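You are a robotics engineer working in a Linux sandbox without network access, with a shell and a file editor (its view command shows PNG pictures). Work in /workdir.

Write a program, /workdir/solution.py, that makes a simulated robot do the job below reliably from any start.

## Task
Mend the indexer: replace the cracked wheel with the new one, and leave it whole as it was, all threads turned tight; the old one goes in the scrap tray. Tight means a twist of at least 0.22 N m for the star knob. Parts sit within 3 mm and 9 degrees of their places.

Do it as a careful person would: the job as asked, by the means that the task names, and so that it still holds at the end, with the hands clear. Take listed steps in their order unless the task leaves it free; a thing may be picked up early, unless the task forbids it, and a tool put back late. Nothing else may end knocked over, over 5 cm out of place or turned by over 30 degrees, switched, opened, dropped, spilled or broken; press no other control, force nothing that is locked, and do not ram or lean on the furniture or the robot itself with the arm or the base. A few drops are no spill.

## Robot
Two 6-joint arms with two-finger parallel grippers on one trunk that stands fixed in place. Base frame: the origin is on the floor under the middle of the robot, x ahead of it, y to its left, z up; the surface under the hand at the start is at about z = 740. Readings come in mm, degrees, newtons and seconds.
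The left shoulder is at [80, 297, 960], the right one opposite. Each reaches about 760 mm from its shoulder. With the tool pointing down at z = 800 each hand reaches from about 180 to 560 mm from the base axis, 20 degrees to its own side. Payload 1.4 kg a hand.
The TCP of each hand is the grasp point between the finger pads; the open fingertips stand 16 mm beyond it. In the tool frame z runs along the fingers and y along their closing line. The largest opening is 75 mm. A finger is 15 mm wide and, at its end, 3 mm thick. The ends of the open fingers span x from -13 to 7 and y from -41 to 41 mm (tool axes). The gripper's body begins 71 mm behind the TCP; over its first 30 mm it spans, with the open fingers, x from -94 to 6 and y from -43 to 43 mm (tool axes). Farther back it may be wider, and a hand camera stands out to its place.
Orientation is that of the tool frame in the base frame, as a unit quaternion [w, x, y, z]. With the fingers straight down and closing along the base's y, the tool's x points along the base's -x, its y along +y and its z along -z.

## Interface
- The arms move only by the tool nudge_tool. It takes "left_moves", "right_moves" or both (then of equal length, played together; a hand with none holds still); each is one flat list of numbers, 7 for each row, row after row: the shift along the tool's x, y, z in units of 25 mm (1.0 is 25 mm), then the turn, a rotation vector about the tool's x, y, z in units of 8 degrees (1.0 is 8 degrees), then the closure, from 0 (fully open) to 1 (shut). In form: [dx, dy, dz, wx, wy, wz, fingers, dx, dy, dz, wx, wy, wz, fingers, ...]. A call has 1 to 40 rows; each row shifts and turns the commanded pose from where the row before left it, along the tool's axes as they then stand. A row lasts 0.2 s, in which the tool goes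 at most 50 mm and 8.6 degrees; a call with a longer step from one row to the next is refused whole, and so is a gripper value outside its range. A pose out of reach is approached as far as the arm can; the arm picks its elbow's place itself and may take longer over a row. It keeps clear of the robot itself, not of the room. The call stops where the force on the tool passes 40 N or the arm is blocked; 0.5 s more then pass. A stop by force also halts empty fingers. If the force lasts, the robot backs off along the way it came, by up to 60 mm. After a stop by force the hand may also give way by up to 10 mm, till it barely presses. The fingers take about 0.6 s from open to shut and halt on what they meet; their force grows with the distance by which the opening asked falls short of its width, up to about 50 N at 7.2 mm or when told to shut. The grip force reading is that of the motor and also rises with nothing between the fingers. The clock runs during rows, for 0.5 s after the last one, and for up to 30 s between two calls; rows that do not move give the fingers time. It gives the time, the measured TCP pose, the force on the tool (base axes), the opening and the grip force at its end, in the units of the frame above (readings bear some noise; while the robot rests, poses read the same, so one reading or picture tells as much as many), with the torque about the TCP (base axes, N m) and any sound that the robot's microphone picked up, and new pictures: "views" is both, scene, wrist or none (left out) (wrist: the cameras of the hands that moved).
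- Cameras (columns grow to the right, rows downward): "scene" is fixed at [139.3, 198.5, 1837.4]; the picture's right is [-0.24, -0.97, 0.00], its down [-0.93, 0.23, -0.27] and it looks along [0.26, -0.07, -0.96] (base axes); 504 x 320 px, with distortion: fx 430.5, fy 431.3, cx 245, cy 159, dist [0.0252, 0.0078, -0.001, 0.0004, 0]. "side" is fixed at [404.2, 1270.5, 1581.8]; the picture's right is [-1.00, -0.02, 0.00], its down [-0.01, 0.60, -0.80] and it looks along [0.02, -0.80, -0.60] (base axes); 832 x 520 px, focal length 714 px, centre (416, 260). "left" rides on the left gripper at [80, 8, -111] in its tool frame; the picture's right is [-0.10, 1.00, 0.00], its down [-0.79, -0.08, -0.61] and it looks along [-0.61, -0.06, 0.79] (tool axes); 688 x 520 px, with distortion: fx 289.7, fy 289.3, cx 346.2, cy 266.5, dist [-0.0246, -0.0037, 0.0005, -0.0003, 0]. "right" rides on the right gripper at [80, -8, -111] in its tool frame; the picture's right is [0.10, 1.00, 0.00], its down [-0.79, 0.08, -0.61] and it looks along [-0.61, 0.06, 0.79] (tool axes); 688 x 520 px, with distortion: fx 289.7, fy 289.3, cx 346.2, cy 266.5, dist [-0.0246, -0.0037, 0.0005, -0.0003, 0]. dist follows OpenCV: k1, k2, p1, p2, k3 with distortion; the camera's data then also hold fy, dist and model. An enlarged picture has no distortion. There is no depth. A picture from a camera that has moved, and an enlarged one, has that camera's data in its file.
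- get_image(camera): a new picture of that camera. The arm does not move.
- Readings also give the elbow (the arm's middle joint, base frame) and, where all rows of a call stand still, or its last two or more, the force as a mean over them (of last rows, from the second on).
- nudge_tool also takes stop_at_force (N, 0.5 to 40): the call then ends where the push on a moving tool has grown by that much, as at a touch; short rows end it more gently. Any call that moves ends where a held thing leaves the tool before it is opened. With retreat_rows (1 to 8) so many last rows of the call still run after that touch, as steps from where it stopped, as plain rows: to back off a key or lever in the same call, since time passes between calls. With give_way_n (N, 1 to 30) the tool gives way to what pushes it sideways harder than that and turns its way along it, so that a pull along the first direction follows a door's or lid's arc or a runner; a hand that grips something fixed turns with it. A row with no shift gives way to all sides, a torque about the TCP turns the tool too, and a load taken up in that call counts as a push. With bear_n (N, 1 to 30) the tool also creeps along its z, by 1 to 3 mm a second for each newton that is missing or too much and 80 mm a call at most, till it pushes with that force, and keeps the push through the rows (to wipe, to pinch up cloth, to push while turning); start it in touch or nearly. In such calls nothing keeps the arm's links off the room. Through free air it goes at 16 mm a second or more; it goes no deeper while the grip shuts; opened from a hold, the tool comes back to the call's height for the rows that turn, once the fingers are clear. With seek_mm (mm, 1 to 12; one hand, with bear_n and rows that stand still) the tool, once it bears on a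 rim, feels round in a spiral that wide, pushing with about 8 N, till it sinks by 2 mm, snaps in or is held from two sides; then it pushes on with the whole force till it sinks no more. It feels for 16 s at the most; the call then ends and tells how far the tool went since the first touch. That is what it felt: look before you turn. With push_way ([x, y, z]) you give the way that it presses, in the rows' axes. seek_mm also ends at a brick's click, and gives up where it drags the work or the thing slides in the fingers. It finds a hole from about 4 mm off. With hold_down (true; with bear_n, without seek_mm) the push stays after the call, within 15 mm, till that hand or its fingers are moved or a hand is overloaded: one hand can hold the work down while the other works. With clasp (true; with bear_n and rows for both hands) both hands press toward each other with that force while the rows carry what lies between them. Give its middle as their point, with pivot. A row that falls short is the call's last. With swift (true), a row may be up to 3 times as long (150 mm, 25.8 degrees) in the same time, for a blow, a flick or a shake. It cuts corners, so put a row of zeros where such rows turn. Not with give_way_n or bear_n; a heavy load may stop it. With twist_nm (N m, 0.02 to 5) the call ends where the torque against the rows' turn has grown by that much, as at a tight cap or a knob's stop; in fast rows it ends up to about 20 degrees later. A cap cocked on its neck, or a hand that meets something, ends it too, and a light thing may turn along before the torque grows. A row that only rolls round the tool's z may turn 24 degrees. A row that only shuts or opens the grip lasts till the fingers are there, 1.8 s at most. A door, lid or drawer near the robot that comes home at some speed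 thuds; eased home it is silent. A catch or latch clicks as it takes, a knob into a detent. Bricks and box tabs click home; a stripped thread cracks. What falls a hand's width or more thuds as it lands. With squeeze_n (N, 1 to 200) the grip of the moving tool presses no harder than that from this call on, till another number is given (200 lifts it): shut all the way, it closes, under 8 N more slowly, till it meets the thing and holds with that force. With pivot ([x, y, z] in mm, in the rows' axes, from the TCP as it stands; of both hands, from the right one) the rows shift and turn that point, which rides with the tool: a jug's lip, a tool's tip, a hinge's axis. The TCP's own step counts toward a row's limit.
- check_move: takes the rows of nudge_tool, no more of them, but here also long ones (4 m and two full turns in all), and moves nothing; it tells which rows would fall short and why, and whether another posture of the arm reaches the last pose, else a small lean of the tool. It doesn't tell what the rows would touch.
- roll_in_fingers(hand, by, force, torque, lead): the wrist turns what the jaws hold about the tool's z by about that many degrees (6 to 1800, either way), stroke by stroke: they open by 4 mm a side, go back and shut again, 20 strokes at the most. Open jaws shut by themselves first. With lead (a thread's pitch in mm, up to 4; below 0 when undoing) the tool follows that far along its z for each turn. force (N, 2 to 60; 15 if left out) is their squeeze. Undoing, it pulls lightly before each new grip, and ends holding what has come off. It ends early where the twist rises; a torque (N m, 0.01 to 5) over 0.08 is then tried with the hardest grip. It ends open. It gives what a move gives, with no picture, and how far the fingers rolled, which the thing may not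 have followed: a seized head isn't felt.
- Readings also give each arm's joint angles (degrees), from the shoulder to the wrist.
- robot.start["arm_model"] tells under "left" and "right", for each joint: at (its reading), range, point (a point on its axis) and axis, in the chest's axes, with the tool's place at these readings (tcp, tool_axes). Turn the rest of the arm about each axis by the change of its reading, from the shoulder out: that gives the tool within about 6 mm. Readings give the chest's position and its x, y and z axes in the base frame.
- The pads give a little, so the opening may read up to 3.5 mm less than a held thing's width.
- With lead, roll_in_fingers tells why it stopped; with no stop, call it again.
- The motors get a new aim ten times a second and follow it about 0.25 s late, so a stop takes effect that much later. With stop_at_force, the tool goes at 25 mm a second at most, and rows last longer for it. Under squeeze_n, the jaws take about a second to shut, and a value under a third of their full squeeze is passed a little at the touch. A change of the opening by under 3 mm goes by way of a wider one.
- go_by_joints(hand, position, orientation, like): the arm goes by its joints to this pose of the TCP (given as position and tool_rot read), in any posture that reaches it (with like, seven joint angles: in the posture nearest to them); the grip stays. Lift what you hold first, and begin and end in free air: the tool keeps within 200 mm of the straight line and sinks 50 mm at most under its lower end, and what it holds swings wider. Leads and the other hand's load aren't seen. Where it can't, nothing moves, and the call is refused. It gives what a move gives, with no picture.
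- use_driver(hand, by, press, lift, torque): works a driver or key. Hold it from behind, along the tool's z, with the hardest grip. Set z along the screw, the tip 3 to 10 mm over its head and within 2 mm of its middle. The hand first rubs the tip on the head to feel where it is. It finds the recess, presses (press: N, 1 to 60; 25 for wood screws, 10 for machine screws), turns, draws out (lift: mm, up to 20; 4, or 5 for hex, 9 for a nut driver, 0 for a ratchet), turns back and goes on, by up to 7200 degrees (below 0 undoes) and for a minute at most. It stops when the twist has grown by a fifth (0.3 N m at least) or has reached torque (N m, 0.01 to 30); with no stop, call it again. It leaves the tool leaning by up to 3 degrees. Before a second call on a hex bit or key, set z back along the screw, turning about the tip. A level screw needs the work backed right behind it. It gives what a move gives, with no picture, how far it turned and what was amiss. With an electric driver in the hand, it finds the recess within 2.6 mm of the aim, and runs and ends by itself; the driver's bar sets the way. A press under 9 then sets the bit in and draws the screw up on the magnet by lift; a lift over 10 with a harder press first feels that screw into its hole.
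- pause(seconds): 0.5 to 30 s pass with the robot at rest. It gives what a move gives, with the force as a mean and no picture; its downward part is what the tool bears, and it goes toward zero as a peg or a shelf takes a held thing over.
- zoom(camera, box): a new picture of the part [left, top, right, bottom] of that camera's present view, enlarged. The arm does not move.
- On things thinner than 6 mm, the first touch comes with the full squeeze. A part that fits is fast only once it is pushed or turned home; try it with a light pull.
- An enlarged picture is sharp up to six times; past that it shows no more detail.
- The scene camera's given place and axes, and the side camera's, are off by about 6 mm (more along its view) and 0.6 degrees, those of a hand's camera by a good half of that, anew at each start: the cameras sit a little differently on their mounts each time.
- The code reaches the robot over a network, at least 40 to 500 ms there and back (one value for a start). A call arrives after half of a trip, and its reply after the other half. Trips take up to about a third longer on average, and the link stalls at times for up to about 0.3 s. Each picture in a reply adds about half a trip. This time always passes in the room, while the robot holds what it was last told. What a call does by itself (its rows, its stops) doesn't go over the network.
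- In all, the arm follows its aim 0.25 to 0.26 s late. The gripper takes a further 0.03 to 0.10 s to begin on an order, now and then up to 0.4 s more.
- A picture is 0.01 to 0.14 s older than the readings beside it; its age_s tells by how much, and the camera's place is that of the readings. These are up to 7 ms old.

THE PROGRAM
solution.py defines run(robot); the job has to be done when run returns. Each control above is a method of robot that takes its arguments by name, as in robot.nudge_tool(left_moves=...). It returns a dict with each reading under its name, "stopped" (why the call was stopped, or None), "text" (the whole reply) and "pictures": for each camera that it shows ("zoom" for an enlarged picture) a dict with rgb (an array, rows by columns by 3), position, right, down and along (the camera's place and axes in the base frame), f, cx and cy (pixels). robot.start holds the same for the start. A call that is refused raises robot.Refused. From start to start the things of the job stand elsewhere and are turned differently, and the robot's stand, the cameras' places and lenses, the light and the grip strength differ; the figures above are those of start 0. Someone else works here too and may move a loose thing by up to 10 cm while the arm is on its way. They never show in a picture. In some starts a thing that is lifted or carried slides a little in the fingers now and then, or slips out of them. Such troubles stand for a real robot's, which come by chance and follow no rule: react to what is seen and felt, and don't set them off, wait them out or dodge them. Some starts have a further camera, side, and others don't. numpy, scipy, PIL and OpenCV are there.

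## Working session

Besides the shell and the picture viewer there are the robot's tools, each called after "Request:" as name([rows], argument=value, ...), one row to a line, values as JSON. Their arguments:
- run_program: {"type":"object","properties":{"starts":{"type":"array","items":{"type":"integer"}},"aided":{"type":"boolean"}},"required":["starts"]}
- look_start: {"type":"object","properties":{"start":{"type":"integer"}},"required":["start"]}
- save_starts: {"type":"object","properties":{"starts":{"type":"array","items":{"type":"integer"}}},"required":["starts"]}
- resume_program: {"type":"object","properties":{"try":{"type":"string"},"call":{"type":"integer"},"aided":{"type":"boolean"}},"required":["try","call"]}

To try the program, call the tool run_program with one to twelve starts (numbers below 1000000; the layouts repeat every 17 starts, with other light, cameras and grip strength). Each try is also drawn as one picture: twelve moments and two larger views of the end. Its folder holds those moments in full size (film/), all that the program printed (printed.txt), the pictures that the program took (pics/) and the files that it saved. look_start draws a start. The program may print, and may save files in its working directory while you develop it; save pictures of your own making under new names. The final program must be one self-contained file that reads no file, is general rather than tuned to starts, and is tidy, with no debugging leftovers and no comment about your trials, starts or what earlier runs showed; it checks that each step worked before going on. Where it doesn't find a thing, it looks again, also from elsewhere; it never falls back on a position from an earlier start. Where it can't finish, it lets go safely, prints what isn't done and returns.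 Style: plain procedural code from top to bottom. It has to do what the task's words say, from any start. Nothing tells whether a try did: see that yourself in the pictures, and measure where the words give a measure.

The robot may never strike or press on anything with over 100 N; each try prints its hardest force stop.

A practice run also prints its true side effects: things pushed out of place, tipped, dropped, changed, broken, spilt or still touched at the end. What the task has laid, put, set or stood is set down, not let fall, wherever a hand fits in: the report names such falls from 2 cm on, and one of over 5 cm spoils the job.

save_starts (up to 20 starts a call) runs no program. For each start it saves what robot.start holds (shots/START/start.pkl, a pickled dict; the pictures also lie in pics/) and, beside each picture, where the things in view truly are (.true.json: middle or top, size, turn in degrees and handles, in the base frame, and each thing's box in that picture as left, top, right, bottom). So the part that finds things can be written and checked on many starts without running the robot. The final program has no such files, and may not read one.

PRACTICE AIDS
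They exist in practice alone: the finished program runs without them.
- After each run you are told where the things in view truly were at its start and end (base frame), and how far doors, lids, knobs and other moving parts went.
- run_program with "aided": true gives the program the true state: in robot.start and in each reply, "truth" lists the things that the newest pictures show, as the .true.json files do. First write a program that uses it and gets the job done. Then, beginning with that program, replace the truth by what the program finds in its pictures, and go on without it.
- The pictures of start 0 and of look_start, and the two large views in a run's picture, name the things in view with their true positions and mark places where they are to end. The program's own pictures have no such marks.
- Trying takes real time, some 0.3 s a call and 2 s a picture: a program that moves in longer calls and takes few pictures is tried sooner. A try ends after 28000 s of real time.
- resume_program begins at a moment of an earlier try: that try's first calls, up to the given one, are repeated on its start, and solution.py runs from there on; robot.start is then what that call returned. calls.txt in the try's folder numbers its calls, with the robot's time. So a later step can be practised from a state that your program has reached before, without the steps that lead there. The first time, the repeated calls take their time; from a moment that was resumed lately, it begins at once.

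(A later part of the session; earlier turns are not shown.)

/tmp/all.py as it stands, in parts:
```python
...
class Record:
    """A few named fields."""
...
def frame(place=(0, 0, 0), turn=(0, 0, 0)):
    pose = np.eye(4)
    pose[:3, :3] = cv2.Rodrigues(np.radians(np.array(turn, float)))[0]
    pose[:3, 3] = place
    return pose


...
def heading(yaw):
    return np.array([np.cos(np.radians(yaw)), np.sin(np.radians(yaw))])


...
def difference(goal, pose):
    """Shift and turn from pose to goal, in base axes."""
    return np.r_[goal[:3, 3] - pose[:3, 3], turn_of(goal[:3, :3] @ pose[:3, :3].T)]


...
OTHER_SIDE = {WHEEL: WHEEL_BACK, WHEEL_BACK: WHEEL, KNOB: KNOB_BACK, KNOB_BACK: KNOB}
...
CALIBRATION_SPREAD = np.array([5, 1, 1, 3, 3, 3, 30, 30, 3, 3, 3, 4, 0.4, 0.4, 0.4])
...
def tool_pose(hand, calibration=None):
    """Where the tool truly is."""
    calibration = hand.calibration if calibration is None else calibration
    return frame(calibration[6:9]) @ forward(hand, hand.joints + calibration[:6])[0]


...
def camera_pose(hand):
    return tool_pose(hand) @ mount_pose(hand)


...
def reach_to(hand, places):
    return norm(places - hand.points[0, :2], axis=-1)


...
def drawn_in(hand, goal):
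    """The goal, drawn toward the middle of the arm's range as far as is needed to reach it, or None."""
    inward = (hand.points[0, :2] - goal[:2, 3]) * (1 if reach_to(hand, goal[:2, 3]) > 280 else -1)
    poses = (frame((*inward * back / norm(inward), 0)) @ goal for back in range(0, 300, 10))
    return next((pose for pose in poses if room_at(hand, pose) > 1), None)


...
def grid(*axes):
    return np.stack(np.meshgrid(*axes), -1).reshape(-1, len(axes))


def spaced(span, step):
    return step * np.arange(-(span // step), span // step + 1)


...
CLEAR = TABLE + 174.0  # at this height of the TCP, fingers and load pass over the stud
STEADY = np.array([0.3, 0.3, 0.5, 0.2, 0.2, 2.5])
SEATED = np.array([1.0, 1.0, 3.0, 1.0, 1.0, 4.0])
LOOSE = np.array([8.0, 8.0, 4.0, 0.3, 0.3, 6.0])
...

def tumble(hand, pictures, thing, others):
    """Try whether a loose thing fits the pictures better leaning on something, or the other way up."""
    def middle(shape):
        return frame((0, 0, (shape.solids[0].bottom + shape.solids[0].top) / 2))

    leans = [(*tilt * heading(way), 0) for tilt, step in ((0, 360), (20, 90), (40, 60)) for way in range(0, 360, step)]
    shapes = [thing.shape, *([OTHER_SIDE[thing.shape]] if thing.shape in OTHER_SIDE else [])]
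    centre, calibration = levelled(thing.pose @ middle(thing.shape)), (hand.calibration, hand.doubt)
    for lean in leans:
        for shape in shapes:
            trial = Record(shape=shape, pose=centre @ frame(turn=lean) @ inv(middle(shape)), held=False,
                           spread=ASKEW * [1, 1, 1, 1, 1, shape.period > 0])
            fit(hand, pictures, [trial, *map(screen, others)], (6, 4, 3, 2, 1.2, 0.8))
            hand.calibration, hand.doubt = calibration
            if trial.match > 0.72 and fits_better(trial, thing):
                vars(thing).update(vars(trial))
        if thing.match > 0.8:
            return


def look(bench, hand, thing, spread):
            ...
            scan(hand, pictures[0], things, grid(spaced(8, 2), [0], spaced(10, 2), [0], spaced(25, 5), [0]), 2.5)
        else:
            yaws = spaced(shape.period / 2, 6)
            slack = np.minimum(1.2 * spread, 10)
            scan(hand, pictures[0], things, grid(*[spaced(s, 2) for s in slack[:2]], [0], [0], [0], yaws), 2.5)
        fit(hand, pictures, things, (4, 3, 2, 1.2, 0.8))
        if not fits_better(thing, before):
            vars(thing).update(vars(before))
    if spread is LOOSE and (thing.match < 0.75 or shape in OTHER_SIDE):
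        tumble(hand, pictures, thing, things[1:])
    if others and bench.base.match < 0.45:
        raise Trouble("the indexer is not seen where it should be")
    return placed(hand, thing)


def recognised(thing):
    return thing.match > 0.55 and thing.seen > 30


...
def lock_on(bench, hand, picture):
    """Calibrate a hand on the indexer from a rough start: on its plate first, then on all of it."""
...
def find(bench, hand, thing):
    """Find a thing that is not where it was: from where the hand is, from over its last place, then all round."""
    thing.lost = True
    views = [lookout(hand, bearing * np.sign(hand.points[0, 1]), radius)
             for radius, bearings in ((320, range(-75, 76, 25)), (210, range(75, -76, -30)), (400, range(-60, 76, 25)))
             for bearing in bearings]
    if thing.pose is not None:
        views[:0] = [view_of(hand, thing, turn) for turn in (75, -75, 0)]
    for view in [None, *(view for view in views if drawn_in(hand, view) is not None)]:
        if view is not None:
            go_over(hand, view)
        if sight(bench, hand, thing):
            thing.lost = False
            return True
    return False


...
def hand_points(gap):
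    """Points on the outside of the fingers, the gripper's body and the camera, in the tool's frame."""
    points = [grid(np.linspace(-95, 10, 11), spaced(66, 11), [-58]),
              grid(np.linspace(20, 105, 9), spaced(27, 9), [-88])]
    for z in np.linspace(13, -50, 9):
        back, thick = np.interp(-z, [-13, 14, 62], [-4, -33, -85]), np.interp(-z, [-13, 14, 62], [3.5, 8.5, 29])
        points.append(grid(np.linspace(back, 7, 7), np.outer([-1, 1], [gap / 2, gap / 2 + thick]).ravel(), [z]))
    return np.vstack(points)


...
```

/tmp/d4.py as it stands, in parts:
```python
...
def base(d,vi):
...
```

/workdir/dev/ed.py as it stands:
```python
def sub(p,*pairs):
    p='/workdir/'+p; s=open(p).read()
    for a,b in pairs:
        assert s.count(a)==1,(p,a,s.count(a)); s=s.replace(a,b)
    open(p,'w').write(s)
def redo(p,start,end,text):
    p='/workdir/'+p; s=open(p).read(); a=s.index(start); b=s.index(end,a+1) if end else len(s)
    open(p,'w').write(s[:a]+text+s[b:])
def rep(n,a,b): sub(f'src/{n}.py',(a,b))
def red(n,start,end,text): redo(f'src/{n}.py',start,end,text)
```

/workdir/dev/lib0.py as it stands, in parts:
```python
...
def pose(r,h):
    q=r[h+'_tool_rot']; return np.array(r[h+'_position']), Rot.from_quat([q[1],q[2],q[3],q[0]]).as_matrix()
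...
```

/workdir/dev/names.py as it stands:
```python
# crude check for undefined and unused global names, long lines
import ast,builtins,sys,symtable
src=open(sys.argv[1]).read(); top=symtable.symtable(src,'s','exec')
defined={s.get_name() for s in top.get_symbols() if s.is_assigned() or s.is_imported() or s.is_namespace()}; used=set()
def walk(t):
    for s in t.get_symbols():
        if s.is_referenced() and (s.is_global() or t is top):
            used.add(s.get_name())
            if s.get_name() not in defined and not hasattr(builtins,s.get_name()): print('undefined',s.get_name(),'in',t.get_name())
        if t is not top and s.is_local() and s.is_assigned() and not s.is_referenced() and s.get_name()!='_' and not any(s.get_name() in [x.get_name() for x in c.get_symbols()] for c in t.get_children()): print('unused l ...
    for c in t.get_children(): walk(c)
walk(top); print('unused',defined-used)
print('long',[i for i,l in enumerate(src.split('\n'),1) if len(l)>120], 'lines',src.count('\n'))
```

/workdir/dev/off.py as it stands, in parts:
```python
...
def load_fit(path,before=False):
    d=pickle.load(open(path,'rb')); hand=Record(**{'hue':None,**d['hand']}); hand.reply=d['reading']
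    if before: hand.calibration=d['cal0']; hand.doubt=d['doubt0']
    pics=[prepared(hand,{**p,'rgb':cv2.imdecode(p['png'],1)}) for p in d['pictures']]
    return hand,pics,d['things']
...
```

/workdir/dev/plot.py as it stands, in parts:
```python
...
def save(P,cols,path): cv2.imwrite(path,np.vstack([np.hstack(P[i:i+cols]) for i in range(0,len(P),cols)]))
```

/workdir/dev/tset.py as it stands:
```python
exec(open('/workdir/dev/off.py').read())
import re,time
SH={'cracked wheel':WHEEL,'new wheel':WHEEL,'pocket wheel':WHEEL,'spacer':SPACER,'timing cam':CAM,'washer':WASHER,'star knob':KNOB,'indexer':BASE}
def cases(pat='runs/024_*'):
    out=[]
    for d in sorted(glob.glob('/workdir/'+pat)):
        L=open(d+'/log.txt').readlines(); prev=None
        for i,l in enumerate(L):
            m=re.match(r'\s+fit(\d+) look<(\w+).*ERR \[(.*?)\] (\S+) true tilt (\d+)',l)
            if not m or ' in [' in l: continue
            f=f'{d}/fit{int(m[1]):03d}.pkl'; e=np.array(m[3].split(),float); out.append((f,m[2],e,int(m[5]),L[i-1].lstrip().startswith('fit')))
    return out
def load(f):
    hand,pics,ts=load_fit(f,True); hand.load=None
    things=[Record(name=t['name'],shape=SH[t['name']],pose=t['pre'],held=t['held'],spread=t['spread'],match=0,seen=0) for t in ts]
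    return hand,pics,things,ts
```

```bash
cd /workdir; cat dev/around.sh; echo ---108; W=190 dev/around.sh 033_start108 "TROUBLE the left hand falls" 8 8; echo ---86; W=190 dev/around.sh 033_start86 "TROUBLE the left hand falls" 7 14
```

```text
#!/bin/bash
# around.sh RUN pattern before after [nth]
f=/workdir/runs/$1/log.txt; n=$(grep -n -E "$2" $f | sed -n "${5:-1}p" | cut -d: -f1)
sed -n "$((n-$3)),$((n+$4))p" $f | sed -E 's/ (crack|washe|pocke|timin):[0-9.]+\/[0-9]+//g; s/ Tz \S+//; s/ +/ /g; s/\[ /[/g' | cut -c1-${W:-190}
---108
 fit197 tumble<look<sight<find dT [0.24 -0.28 0.22 -0.04 -0.05 0.02] finge:0.35/87 [209.18 154.04 740.62 18.26 28.54] 
 fit198 tumble<look<sight<find dT [0.14 -0.15 0.08 -0.03 -0.04 0.01] finge:0.40/90 [210.77 152.84 740.98 19.06 30.5 ] 
 fit199 tumble<look<sight<find dT [0.49 0.06 0.42 0. -0.08 0.04] finge:0.42/102 [208.25 159.55 733.74 9.33 24.99] 
 fit200 tumble<look<sight<find dT [0.5 0.05 0.41 -0.01 -0.07 0.05] finge:0.41/91 [209.57 160.94 731.6 7.7 29.11] 
STATE 18 call 518
===== put_on star knob cpu 126
c519 t=926.3 l travel<go_over<pick<put_on [207.6 157. 913.7] yaw -118 lean 31.8 F [3.0, -2.4, 1.4] gap 58.7 
c520 t=927.2 l set_gap<pick<put_on<worked [208. 156.6 913.7] yaw -118 lean 31.9 F [2.7, -1.8, 1.0] gap 58.7 
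TROUBLE the left hand falls short of [201. 159. 797.]
c521 t=929.0 l move<pick<put_on<worked [205.4 158.1 837.4] yaw -117 lean 32.0 F [-0.1, -0.3, 2.5] gap 58.7 left hand out of reach, approached as far as the arm can: row 5 (row 5: the arm wou
c522 t=931.0 l move<rise<recover<worked [204.1 160.4 908.9] yaw -118 lean 32.4 F [-0.8, -1.8, -3.3] gap 58.7 
STATE 19 call 522
===== put_on star knob cpu 128
c523 t=935.3 l travel<go_over<pick<put_on [205. 157.8 911.9] yaw -89 lean 32.5 F [3.9, 0.6, 1.5] gap 58.7 
c524 t=936.2 l set_gap<pick<put_on<worked [205.5 157.5 911.8] yaw -89 lean 32.5 F [3.3, -0.8, 0.8] gap 58.7 
TROUBLE the left hand falls short of [197. 161. 796.]
c525 t=937.9 l move<pick<put_on<worked [201.5 160.5 855.5] yaw -89 lean 31.4 F [0.2, 0.8, 1.9] gap 58.7 left hand out of reach, approached as far as the arm can: row 4 (row 4: the arm would 
---86
 fit208 look<look_for<pick<put_on dT [-0.47 -0.22 1.93 -0.12 0.15 0.08] star :0.63/133 [215.63 269.79 733.47 30.14 0.57] ERR [-0.5 1.6 -7. ] -0.7 true tilt 0
 fit209 look<look_for<pick<put_on dT [-0.27 -0.18 0.9 -0.08 0.06 0.02] star :0.60/127 [214.9 269.66 734.95 30.27 0.57] ERR [-1.2 1.5 -5.6] -0.6 true tilt 0
 fit210 tumble<look<look_for<pick dT [-0.08 0.01 -0.01 0. 0.02 0. ] finge:0.70/147 [215.97 269.52 733.8 30.19 2.74] 
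 fit211 tumble<look<look_for<pick dT [-0.03 -0.22 -0.05 -0.03 0.01 -0.02] finge:0.81/180 [215.43 271.24 740.3 30.79 10.61] 
c534 t=863.6 l move<rise<go_over<pick [218.3 272.5 913.5] yaw 45 lean 23.8 F [0.1, -0.9, -2.4] gap 58.6 
c535 t=869.3 l travel<go_over<pick<put_on [215. 273. 914.4] yaw -92 lean 27.3 F [2.1, 1.7, 2.3] gap 58.6 
c536 t=870.1 l set_gap<pick<put_on<worked [215.3 272.9 914.4] yaw -92 lean 27.3 F [1.2, 1.9, 2.0] gap 58.6 
TROUBLE the left hand falls short of [207. 266. 793.]
c537 t=871.7 l move<pick<put_on<worked [210.2 272.3 837.8] yaw -91 lean 27.0 F [0.5, 1.5, 1.9] gap 58.6 left hand out of reach, approached as far as the arm can: row 5 (row 5: the arm would 
c538 t=873.6 l move<rise<recover<worked [207.7 270.6 910.6] yaw -92 lean 27.2 F [-1.4, -0.3, -2.3] gap 58.6 
STATE 19 call 538
===== put_on star knob cpu 147
TROUBLE the left hand falls short of [209. 274. 911.]
c539 t=878.3 l travel<go_over<pick<put_on [159.3 290.5 904.8] yaw -38 lean 1.4 F [1.3, 3.7, -0.5] gap 58.6 left hand out of reach, approached as far as the arm can: row 13 (row 13: the arm w
c540 t=879.7 l move<rise<recover<worked [203.9 285. 912.4] yaw -37 lean 2.1 F [-4.0, -0.5, -0.9] gap 58.6 
STATE 20 call 540
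===== put_on star knob cpu 148
TROUBLE the left hand falls short of [241. 261. 911.]
c541 t=882.6 l travel<go_over<pick<put_on [199. 290. 912.2] yaw -22 lean 12.7 F [7.9, 2.2, 3.6] gap 58.6 left hand out of reach, approached as far as the arm can: row 5 (row 5: the arm would
STATE 21 call 541
===== put_on star knob cpu 149
TROUBLE the left hand falls short of [268. 254. 907.]
```

```bash
cd /workdir; echo ---76; W=170 dev/around.sh 033_start76 "TROUBLE the left hand cannot" 6 2; echo ---82; W=170 dev/around.sh 033_start82 "TROUBLE the washer does not" 9 8; echo ---84; W=170 dev/around.sh 033_start84 "TROUBLE the washer is not" 14 2
```

```text
---76
 fit185 look<sight<find<<genexpr> dT [-0.04 -0.03 -0.77 0.08 -0.02 -0.02] star :0.62/112 [344.15 293.67 742.78 29.51 0.01] ERR [-9.9 0.9 2.3] -0.3 true tilt 0
 fit186 look<sight<find<<genexpr> dT [-0.04 0.07 -0.31 0.07 -0.02 -0. ] star :0.72/129 [343.96 293.89 742.54 29.57 0.01] ERR [-10.1 1.1 2. ] -0.2 true tilt 0
 fit187 tumble<look<sight<find dT [0.16 0.09 -0.05 0.03 -0.05 0. ] finge:0.82/174 [342.51 292.73 744.45 29.38 7.64] 
 fit188 tumble<look<sight<find dT [0.12 0.08 -0.05 0.03 -0.03 0. ] finge:0.91/211 [342.91 292.95 747.65 29.41 7.09] 
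STATE 18 call 593
===== put_on star knob cpu 132
TROUBLE the left hand cannot get near [338. 294. 914.]
TROUBLE the left hand cannot get near [338. 294. 914.]
TROUBLE the left hand cannot get near [338. 294. 914.]
---82
c438 t=665.1 l move<settle<pick<near_beam [312.7 249.9 758.9] yaw 30 lean 24.0 F [3.9, -1.1, -3.4] gap 50.3 
c439 t=666.5 l set_gap<grasp<pick<near_beam [312.5 249.9 759. ] yaw 30 lean 24.1 F [4.1, -0.9, -0.3] gap 30.2 
c440 t=671.0 l move<rise<lift<pick [314.5 250. 912.1] yaw 30 lean 23.7 F [0.5, -0.2, -2.6] gap 30.2 
 fit101 look<check_load<lift<pick dT [0. 0. 0.02 0. -0. 0. ] [311.99 248.02 890.9 -45.37 1.63] in [-5.88 -0.44 20.88] ERR [-3.1 -0.5 -3.1] 0.0 true tilt 0
c443 t=675.2 l travel<go_over<near_beam<worked [219. 187.3 916.4] yaw -30 lean 24.5 F [4.2, -2.9, -0.8] gap 30.2 
c444 t=677.6 l move<set_down<near_beam<worked [216. 190. 780.1] yaw -30 lean 26.0 F [-1.3, -0.5, 1.6] gap 30.2 
 fit102 look<set_down<near_beam<worked dT [0. -0. 0.01 -0. -0. 0. ] [212.69 191.27 758.78 -104.94 0.83] in [-5.78 -0.52 20.31] ERR [-2.6 -2.3 -1.2] 0.0 true tilt 2
c447 t=680.4 l move<set_down<near_beam<worked [214.7 190. 777.3] yaw -29 lean 26.8 F [-7.4, 5.7, 7.5] gap 30.2 the left forearm leant on something, up to 19 N
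c448 t=682.2 l move<set_down<near_beam<worked [215.2 190.5 777.1] yaw -29 lean 26.9 F [-9.4, 6.5, 9.5] gap 30.2 the left forearm leant on something, up to 23 N
TROUBLE the washer does not come down to its place
c449 t=686.3 l move<rise<recover<worked [217.6 190.2 913.4] yaw -29 lean 26.4 F [-0.4, 0.6, -3.0] gap 30.1 the left forearm leant on something, up to 24 N
 fit103 look<recover<worked dT [0. -0. -0.01 -0. -0. -0. ] [214. 191.93 892.54 -104.95 0.85] in [-5.95 -0.57 20.57] ERR [-1.3 -2.6 -1.5] 0.0 true tilt 3
TROUBLE the left hand cannot get near [316. 316. 914.]
 fit104 look<recover<worked dT [-0. -0. -0. -0. -0. 0.] [214.13 191.76 892.53 -104.95 1.36] in [-6.04 -0.61 20.64] ERR [-1.2 -2.7 -2.5] 0.0 true tilt 3
TROUBLE the left hand cannot get near [316. 316. 914.]
 fit105 look<recover<worked dT [-0. -0. -0. -0. -0. 0.] [214.23 191.63 892.62 -104.96 1.68] in [-6.11 -0.63 20.73] ERR [-1.1 -2.8 -2.4] 0.0 true tilt 3
TROUBLE the left hand cannot get near [316. 316. 914.]
 fit106 look<recover<worked<<genexpr> dT [-0. -0. -0. 0. -0. 0.] [214.14 191.5 892.65 -104.96 1.91] in [-6.14 -0.66 20.78] ERR [-1.2 -1.9 -2.3] 0.0 true tilt 3
---84
c482 t=763.0 l move<set_down<near_beam<worked [212.4 489.2 790.1] yaw 46 lean 25.3 F [0.1, -1.0, -1.8] gap 50.1 
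 fit108 look<look_for<set_down<near_beam dT [-0.13 -0.13 -0.05 -0.02 0.02 0. ] [212.39 478.71 740.11 -149.84 0. ] ERR [-346.4 227.7 740.1] 0.0 true tilt 180
 fit109 look<look_for<set_down<near_beam dT [0.19 0.25 -0.03 0.03 -0.02 -0. ] [212.26 471.06 740.13 -149.84 0. ] ERR [-346.5 220. 740.1] 0.0 true tilt 180
 fit110 tumble<look<look_for<set_down dT [-0.06 -0.25 -0.13 -0.03 0.01 0. ] finge:0.07/9 [212.37 480.35 745.87 -149.84 0.13] 
 fit111 tumble<look<look_for<set_down dT [-0.57 -0.26 -0.06 -0.04 0.04 0.01] finge:0.12/17 [217.33 478.13 740.65 -149.94 19.06] 
 fit112 tumble<look<look_for<set_down dT [-0.13 -0.55 -0.04 -0.05 0.02 0. ] finge:0.12/17 [213.68 483.22 740.14 -149.83 17.52] 
 fit113 tumble<look<look_for<set_down dT [0.02 -0.48 -0.18 -0.05 0.02 0. ] finge:0.08/11 [210.88 482.7 744.59 -149.87 19.67] 
 fit114 tumble<look<look_for<set_down dT [-0.1 -0.23 0.02 -0.02 0.01 0. ] finge:0.07/10 [211.65 479.54 740.17 -149.84 20.11] 
 fit115 tumble<look<look_for<set_down dT [-0.05 -0.13 0.02 -0.01 -0.01 0.01] finge:0.12/17 [213.54 477.97 741.29 -153.23 38.17] 
 fit116 tumble<look<look_for<set_down dT [-0.4 -0.11 -0.12 -0.03 0.03 0.01] finge:0.10/14 [219.4 478.58 740.61 -142.06 41.05] 
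 fit117 tumble<look<look_for<set_down dT [-0.14 -0.19 -0.16 -0.02 0.01 0. ] finge:0.09/13 [213.83 481.01 744.32 -155.88 38.15] 
 fit118 tumble<look<look_for<set_down dT [-0.12 -0.22 -0.05 -0.02 0.02 0.01] finge:0.10/15 [211.52 482.31 741.2 -150.76 39.16] 
 fit119 tumble<look<look_for<set_down dT [-0.12 0.13 -0.02 0.01 0.01 0. ] finge:0.08/12 [212.8 477.41 743.01 -143.78 37.83] 
 fit120 tumble<look<look_for<set_down dT [0.04 -0.39 -0.02 -0.04 0.01 0. ] finge:0.08/12 [211.11 481.44 743.76 -157.27 40.29] 
TROUBLE the washer is not where it was
c485 t=769.1 l move<rise<recover<worked [214.2 489.1 914.1] yaw 46 lean 25.0 F [0.6, -1.8, -2.2] gap 50.1 
STATE 12 call 485
```

```bash
cd /workdir; grep -h -o "out of reach.*" runs/033_*/log.txt | cut -c1-260 | sed -E 's/row [0-9]+/row N/g' | sort | uniq -c; grep -h "leant" runs/0[23]*/log.txt | cut -c1-150 | head -12; for s in 72 76 80 94; do echo -- $s; grep -E "roll_over" runs/033_start$s/log.txt | grep fit | sed -E 's/ +/ /g' | cut -c1-170; grep "^KNOB" runs/033_start$s/log.txt | tr '\n' ' '; done; echo; grep -E "NEAR [a-z]" -A40 runs/033_*/log.txt | grep -E "set_gap<grasp" | sed -E 's/ +/ /g; s/.*start//' | cut -c1-120
```

```text
      1 out of reach, approached as far as the arm can: row N (row N: the arm would meet the robot's body; short by 1.0 mm and 5.0 degrees)
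      1 out of reach, approached as far as the arm can: row N (row N: the arm would meet the robot's body; short by 12.0 mm and 0.0 degrees)
      1 out of reach, approached as far as the arm can: row N (row N: the arm would meet the robot's body; short by 12.0 mm and 1.0 degrees)
      1 out of reach, approached as far as the arm can: row N (row N: the arm would meet the robot's body; short by 15.0 mm and 1.0 degrees)
      1 out of reach, approached as far as the arm can: row N (row N: the arm would meet the robot's body; short by 4.0 mm and 0.0 degrees)
      1 out of reach, approached as far as the arm can: row N (row N: the arm would meet the robot's body; short by 5.0 mm and 5.0 degrees)
      1 out of reach, approached as far as the arm can: row N (row N: the arm would meet the robot's body; short by 6.0 mm and 4.0 degrees)
      1 out of reach, approached as far as the arm can: row N (row N: the arm would meet the robot's body; short by 7.0 mm and 0.0 degrees)
c692 t=1153.6 r travel<go_over<find<<genexpr> [ 202.1 -564.5  969.7] yaw -61 lean 3.7 F [2.8, 5.2, -0.4] Tz 0.01 gap 51.8 stopped in row 7 (right hand
c694 t=1158.0 r travel<go_over<find<<genexpr> [ 117.7 -509.6  962.9] yaw -75 lean 1.4 F [1.5, -2.5, 1.3] Tz 0.05 gap 51.8  the right forearm leant on 
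c772 t=1294.5 r travel<go_over<find<<genexpr> [ 315.5 -593.9  971. ] yaw -49 lean 1.3 F [-0.8, 26.9, -8.2] Tz 0.01 gap 51.8 stopped in row 8 (right ha
c775 t=1307.0 r travel<go_over<find<<genexpr> [343.5  39.2 938.5] yaw 125 lean 0.7 F [-1.0, -3.8, 0.6] Tz -0.03 gap 51.8  the right forearm leant on s
c889 t=1483.5 r travel<go_over<find<<genexpr> [ 209.3 -567.6  970. ] yaw -61 lean 2.4 F [1.9, 2.6, 0.3] Tz -0.03 gap 51.8 stopped in row 6 (right hand
c977 t=1629.8 r travel<go_over<find<<genexpr> [ 314.3 -589.1  972.1] yaw -49 lean 2.1 F [0.2, 20.6, -6.0] Tz -0.01 gap 51.8 stopped in row 8 (right ha
c979 t=1634.4 r travel<go_over<stand_by<take_over [ 311.9 -390.7  963.8] yaw -20 lean 0.4 F [5.0, -1.6, 1.5] Tz 0.04 gap 51.8  the right forearm leant
c1438 t=2455.5 r travel<go_over<find<<genexpr> [ 220.  -572.7  965.3] yaw -59 lean 0.8 F [0.6, -0.8, -1.2] Tz 0.06 gap 51.8 stopped in row 5 (right ha
c1530 t=2603.6 r travel<go_over<find<<genexpr> [ 309.7 -587.2  969.3] yaw -49 lean 2.8 F [-1.2, 21.5, -6.5] Tz -0.02 gap 51.8 stopped in row 8 (right 
c1532 t=2608.6 r travel<go_over<stand_by<worked [ 314.5 -392.   965.8] yaw -20 lean 0.3 F [4.8, -1.6, 1.5] Tz -0.01 gap 51.8  the right forearm leant 
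c443 t=1501.7 r travel<go_over<find<<genexpr> [ 315.9 -479.5  966.1] yaw -35 lean 1.6 F [2.4, 3.1, -0.7] Tz 0.01 gap 75.2 stopped in row 7 (right hand
c445 t=1507.9 r travel<go_over<find<<genexpr> [ 310.7 -482.9  967.7] yaw -37 lean 2.0 F [9.8, 17.3, -1.0] Tz -0.03 gap 75.2 stopped in row 6 (right ha
-- 72
 fit124 look<look_for<roll_over<roll_over dT [-2.3 0.63 -0.82 0.02 0.32 -0. ] star :0.37/59 [283.73 328.34 761.36 -29.8 88.89] ERR [-8.8 -3.1 1.5] -0.3 true tilt 90
 fit125 look<look_for<roll_over<roll_over dT [-1.81 -2.97 0.63 -0.16 0.17 -0.24] star :0.90/142 [287.2 331.21 760.72 -30.08 89.67] ERR [-5.2 -0.3 0.8] -0.6 true tilt 90
 fit135 look<look_for<roll_over<roll_over dT [-2.47 -4.88 2.5 -0.28 0.12 -0.49] star :0.99/146 [283.61 324.15 763.06 -30.18 89.84] ERR [-6.8 -5.4 3.1] -0.7 true tilt 90
KNOB after roll ([296.0, 344.0, 750.0], 180) KNOB after roll ([296.0, 344.0, 750.0], 0) -- 76
 fit124 look<look_for<roll_over<roll_over dT [-4.48 1.6 0.84 0.07 0.39 0.23] star :0.51/79 [330.13 290.07 760.06 104.09 89.72] ERR [-8.7 0.6 0.1] 0.3 true tilt 90
 fit125 look<look_for<roll_over<roll_over dT [-1.36 -0.34 0.1 -0.06 0.11 -0.01] star :0.92/143 [330.65 289.62 759.61 104.22 90.12] ERR [-8.2 0.2 -0.4] 0.4 true tilt 90
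 fit159 look<look_for<roll_over<roll_over dT [ 2.28 0.26 2.07 0.03 -0.44 0.09] star :0.38/54 [324.77 290.33 767.93 106.09 91.08] ERR [-14.1 1.1 7.8] 0.3 true tilt 90
 fit160 look<look_for<roll_over<roll_over dT [-2.82 -0.62 0.89 0.03 0.21 -0.12] star :0.99/143 [327.91 291.2 763.96 105.82 90.01] ERR [-11. 2.1 4. ] 0.0 true tilt 90
KNOB after roll ([347.0, 292.0, 750.0], 180) KNOB after roll ([355.0, 296.0, 750.0], 0) -- 80
 fit145 look<look_for<roll_over<roll_over dT [ 0.07 -1.32 -0.84 -0.04 0.1 -0.16] star :0.40/63 [290.05 294.04 761.13 134.8 89.83] ERR [-10.3 -8.1 1.2] -0.1 true tilt 90
 fit146 look<look_for<roll_over<roll_over dT [-2.75 -2.21 0.23 0. 0.38 -0.25] star :0.95/139 [292.25 297.2 761.6 135.5 89.23] ERR [-8.2 -4.8 1.7] 0.6 true tilt 90
 fit156 look<look_for<roll_over<roll_over dT [-5.35 -3.29 1.03 -0.22 0.25 -0.66] star :0.99/142 [290.13 163.79 763.22 -45.65 89.93] ERR [-10.6 -8.4 3.2] 0.5 true tilt 90
KNOB after roll ([304.0, 308.0, 750.0], 180) KNOB after roll ([310.0, 183.0, 750.0], 0) -- 94
 fit133 look<look_for<roll_over<roll_over dT [-1.29 -1.2 1.25 -0.08 0.04 -0.09] star :0.28/41 [366.98 296.5 761.53 12.51 89.77] ERR [-3. 1.3 1.6] 16.9 true tilt 90
 fit134 look<look_for<roll_over<roll_over dT [-0.67 0.91 0.25 0.05 -0.01 0.04] star :0.55/80 [ 368.58 296.52 760.04 -135.59 90.7 ] ERR [-1.2 1.4 -0.1] -11.2 true tilt 90

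83/log.txt-c493 t=767.8 l set_gap<grasp<pick<put_on [206.9 445.9 758.4] yaw -30 lean 0.2 F [-1.8, -2.3, 2.6] Tz -0.03 ga
94/log.txt-c461 t=705.1 l set_gap<grasp<pick<put_on [213.6 412.7 760.5] yaw 30 lean 24.1 F [0.2, 0.7, -0.3] Tz 0.06 gap 
```

```bash
cd /workdir; ls runs/033_start82/film; python3 - <<'E'
from PIL import Image
import numpy as np
fs=['033_start86/fit208','033_start86/fit211','033_start76/fit186','033_start76/fit188']
ims=[np.array(Image.open('runs/'+f+'.jpg').convert('RGB'))[:,:688] for f in fs]
Image.fromarray(np.vstack([np.hstack(ims[:2]),np.hstack(ims[2:])])).save('/tmp/m.jpg',quality=90)
E
```

```text
00_0s.png
01_26s.png
02_74s.png
03_98s.png
04_123s.png
05_178s.png
06_225s.png
07_313s.png
08_387s.png
09_479s.png
10_658s.png
11_695s.png
```

View /tmp/m.jpg

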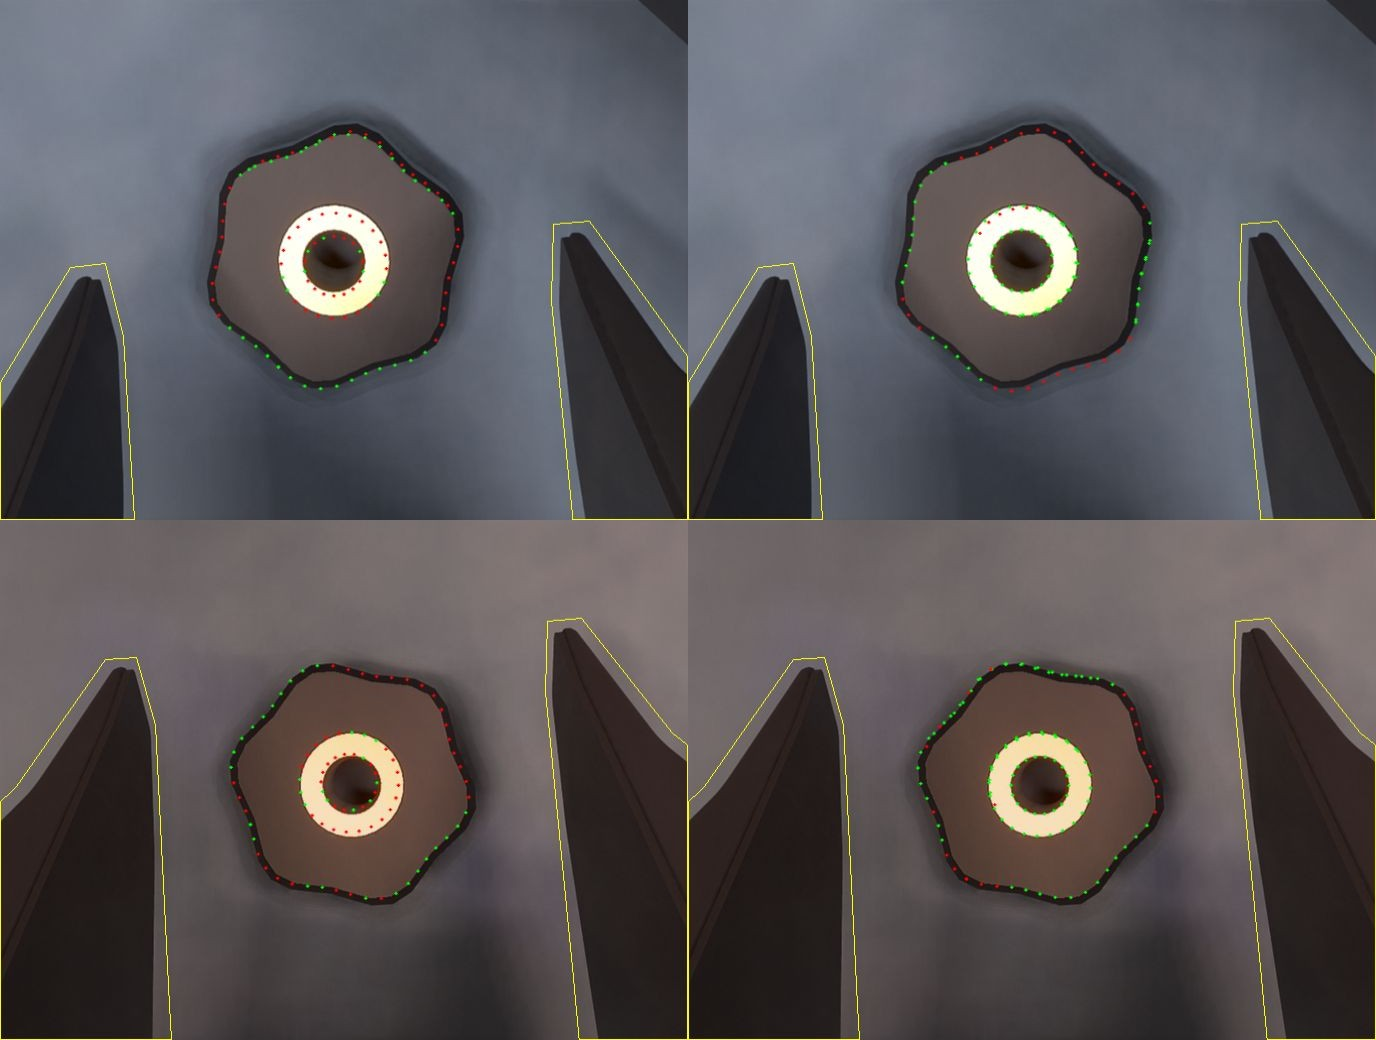

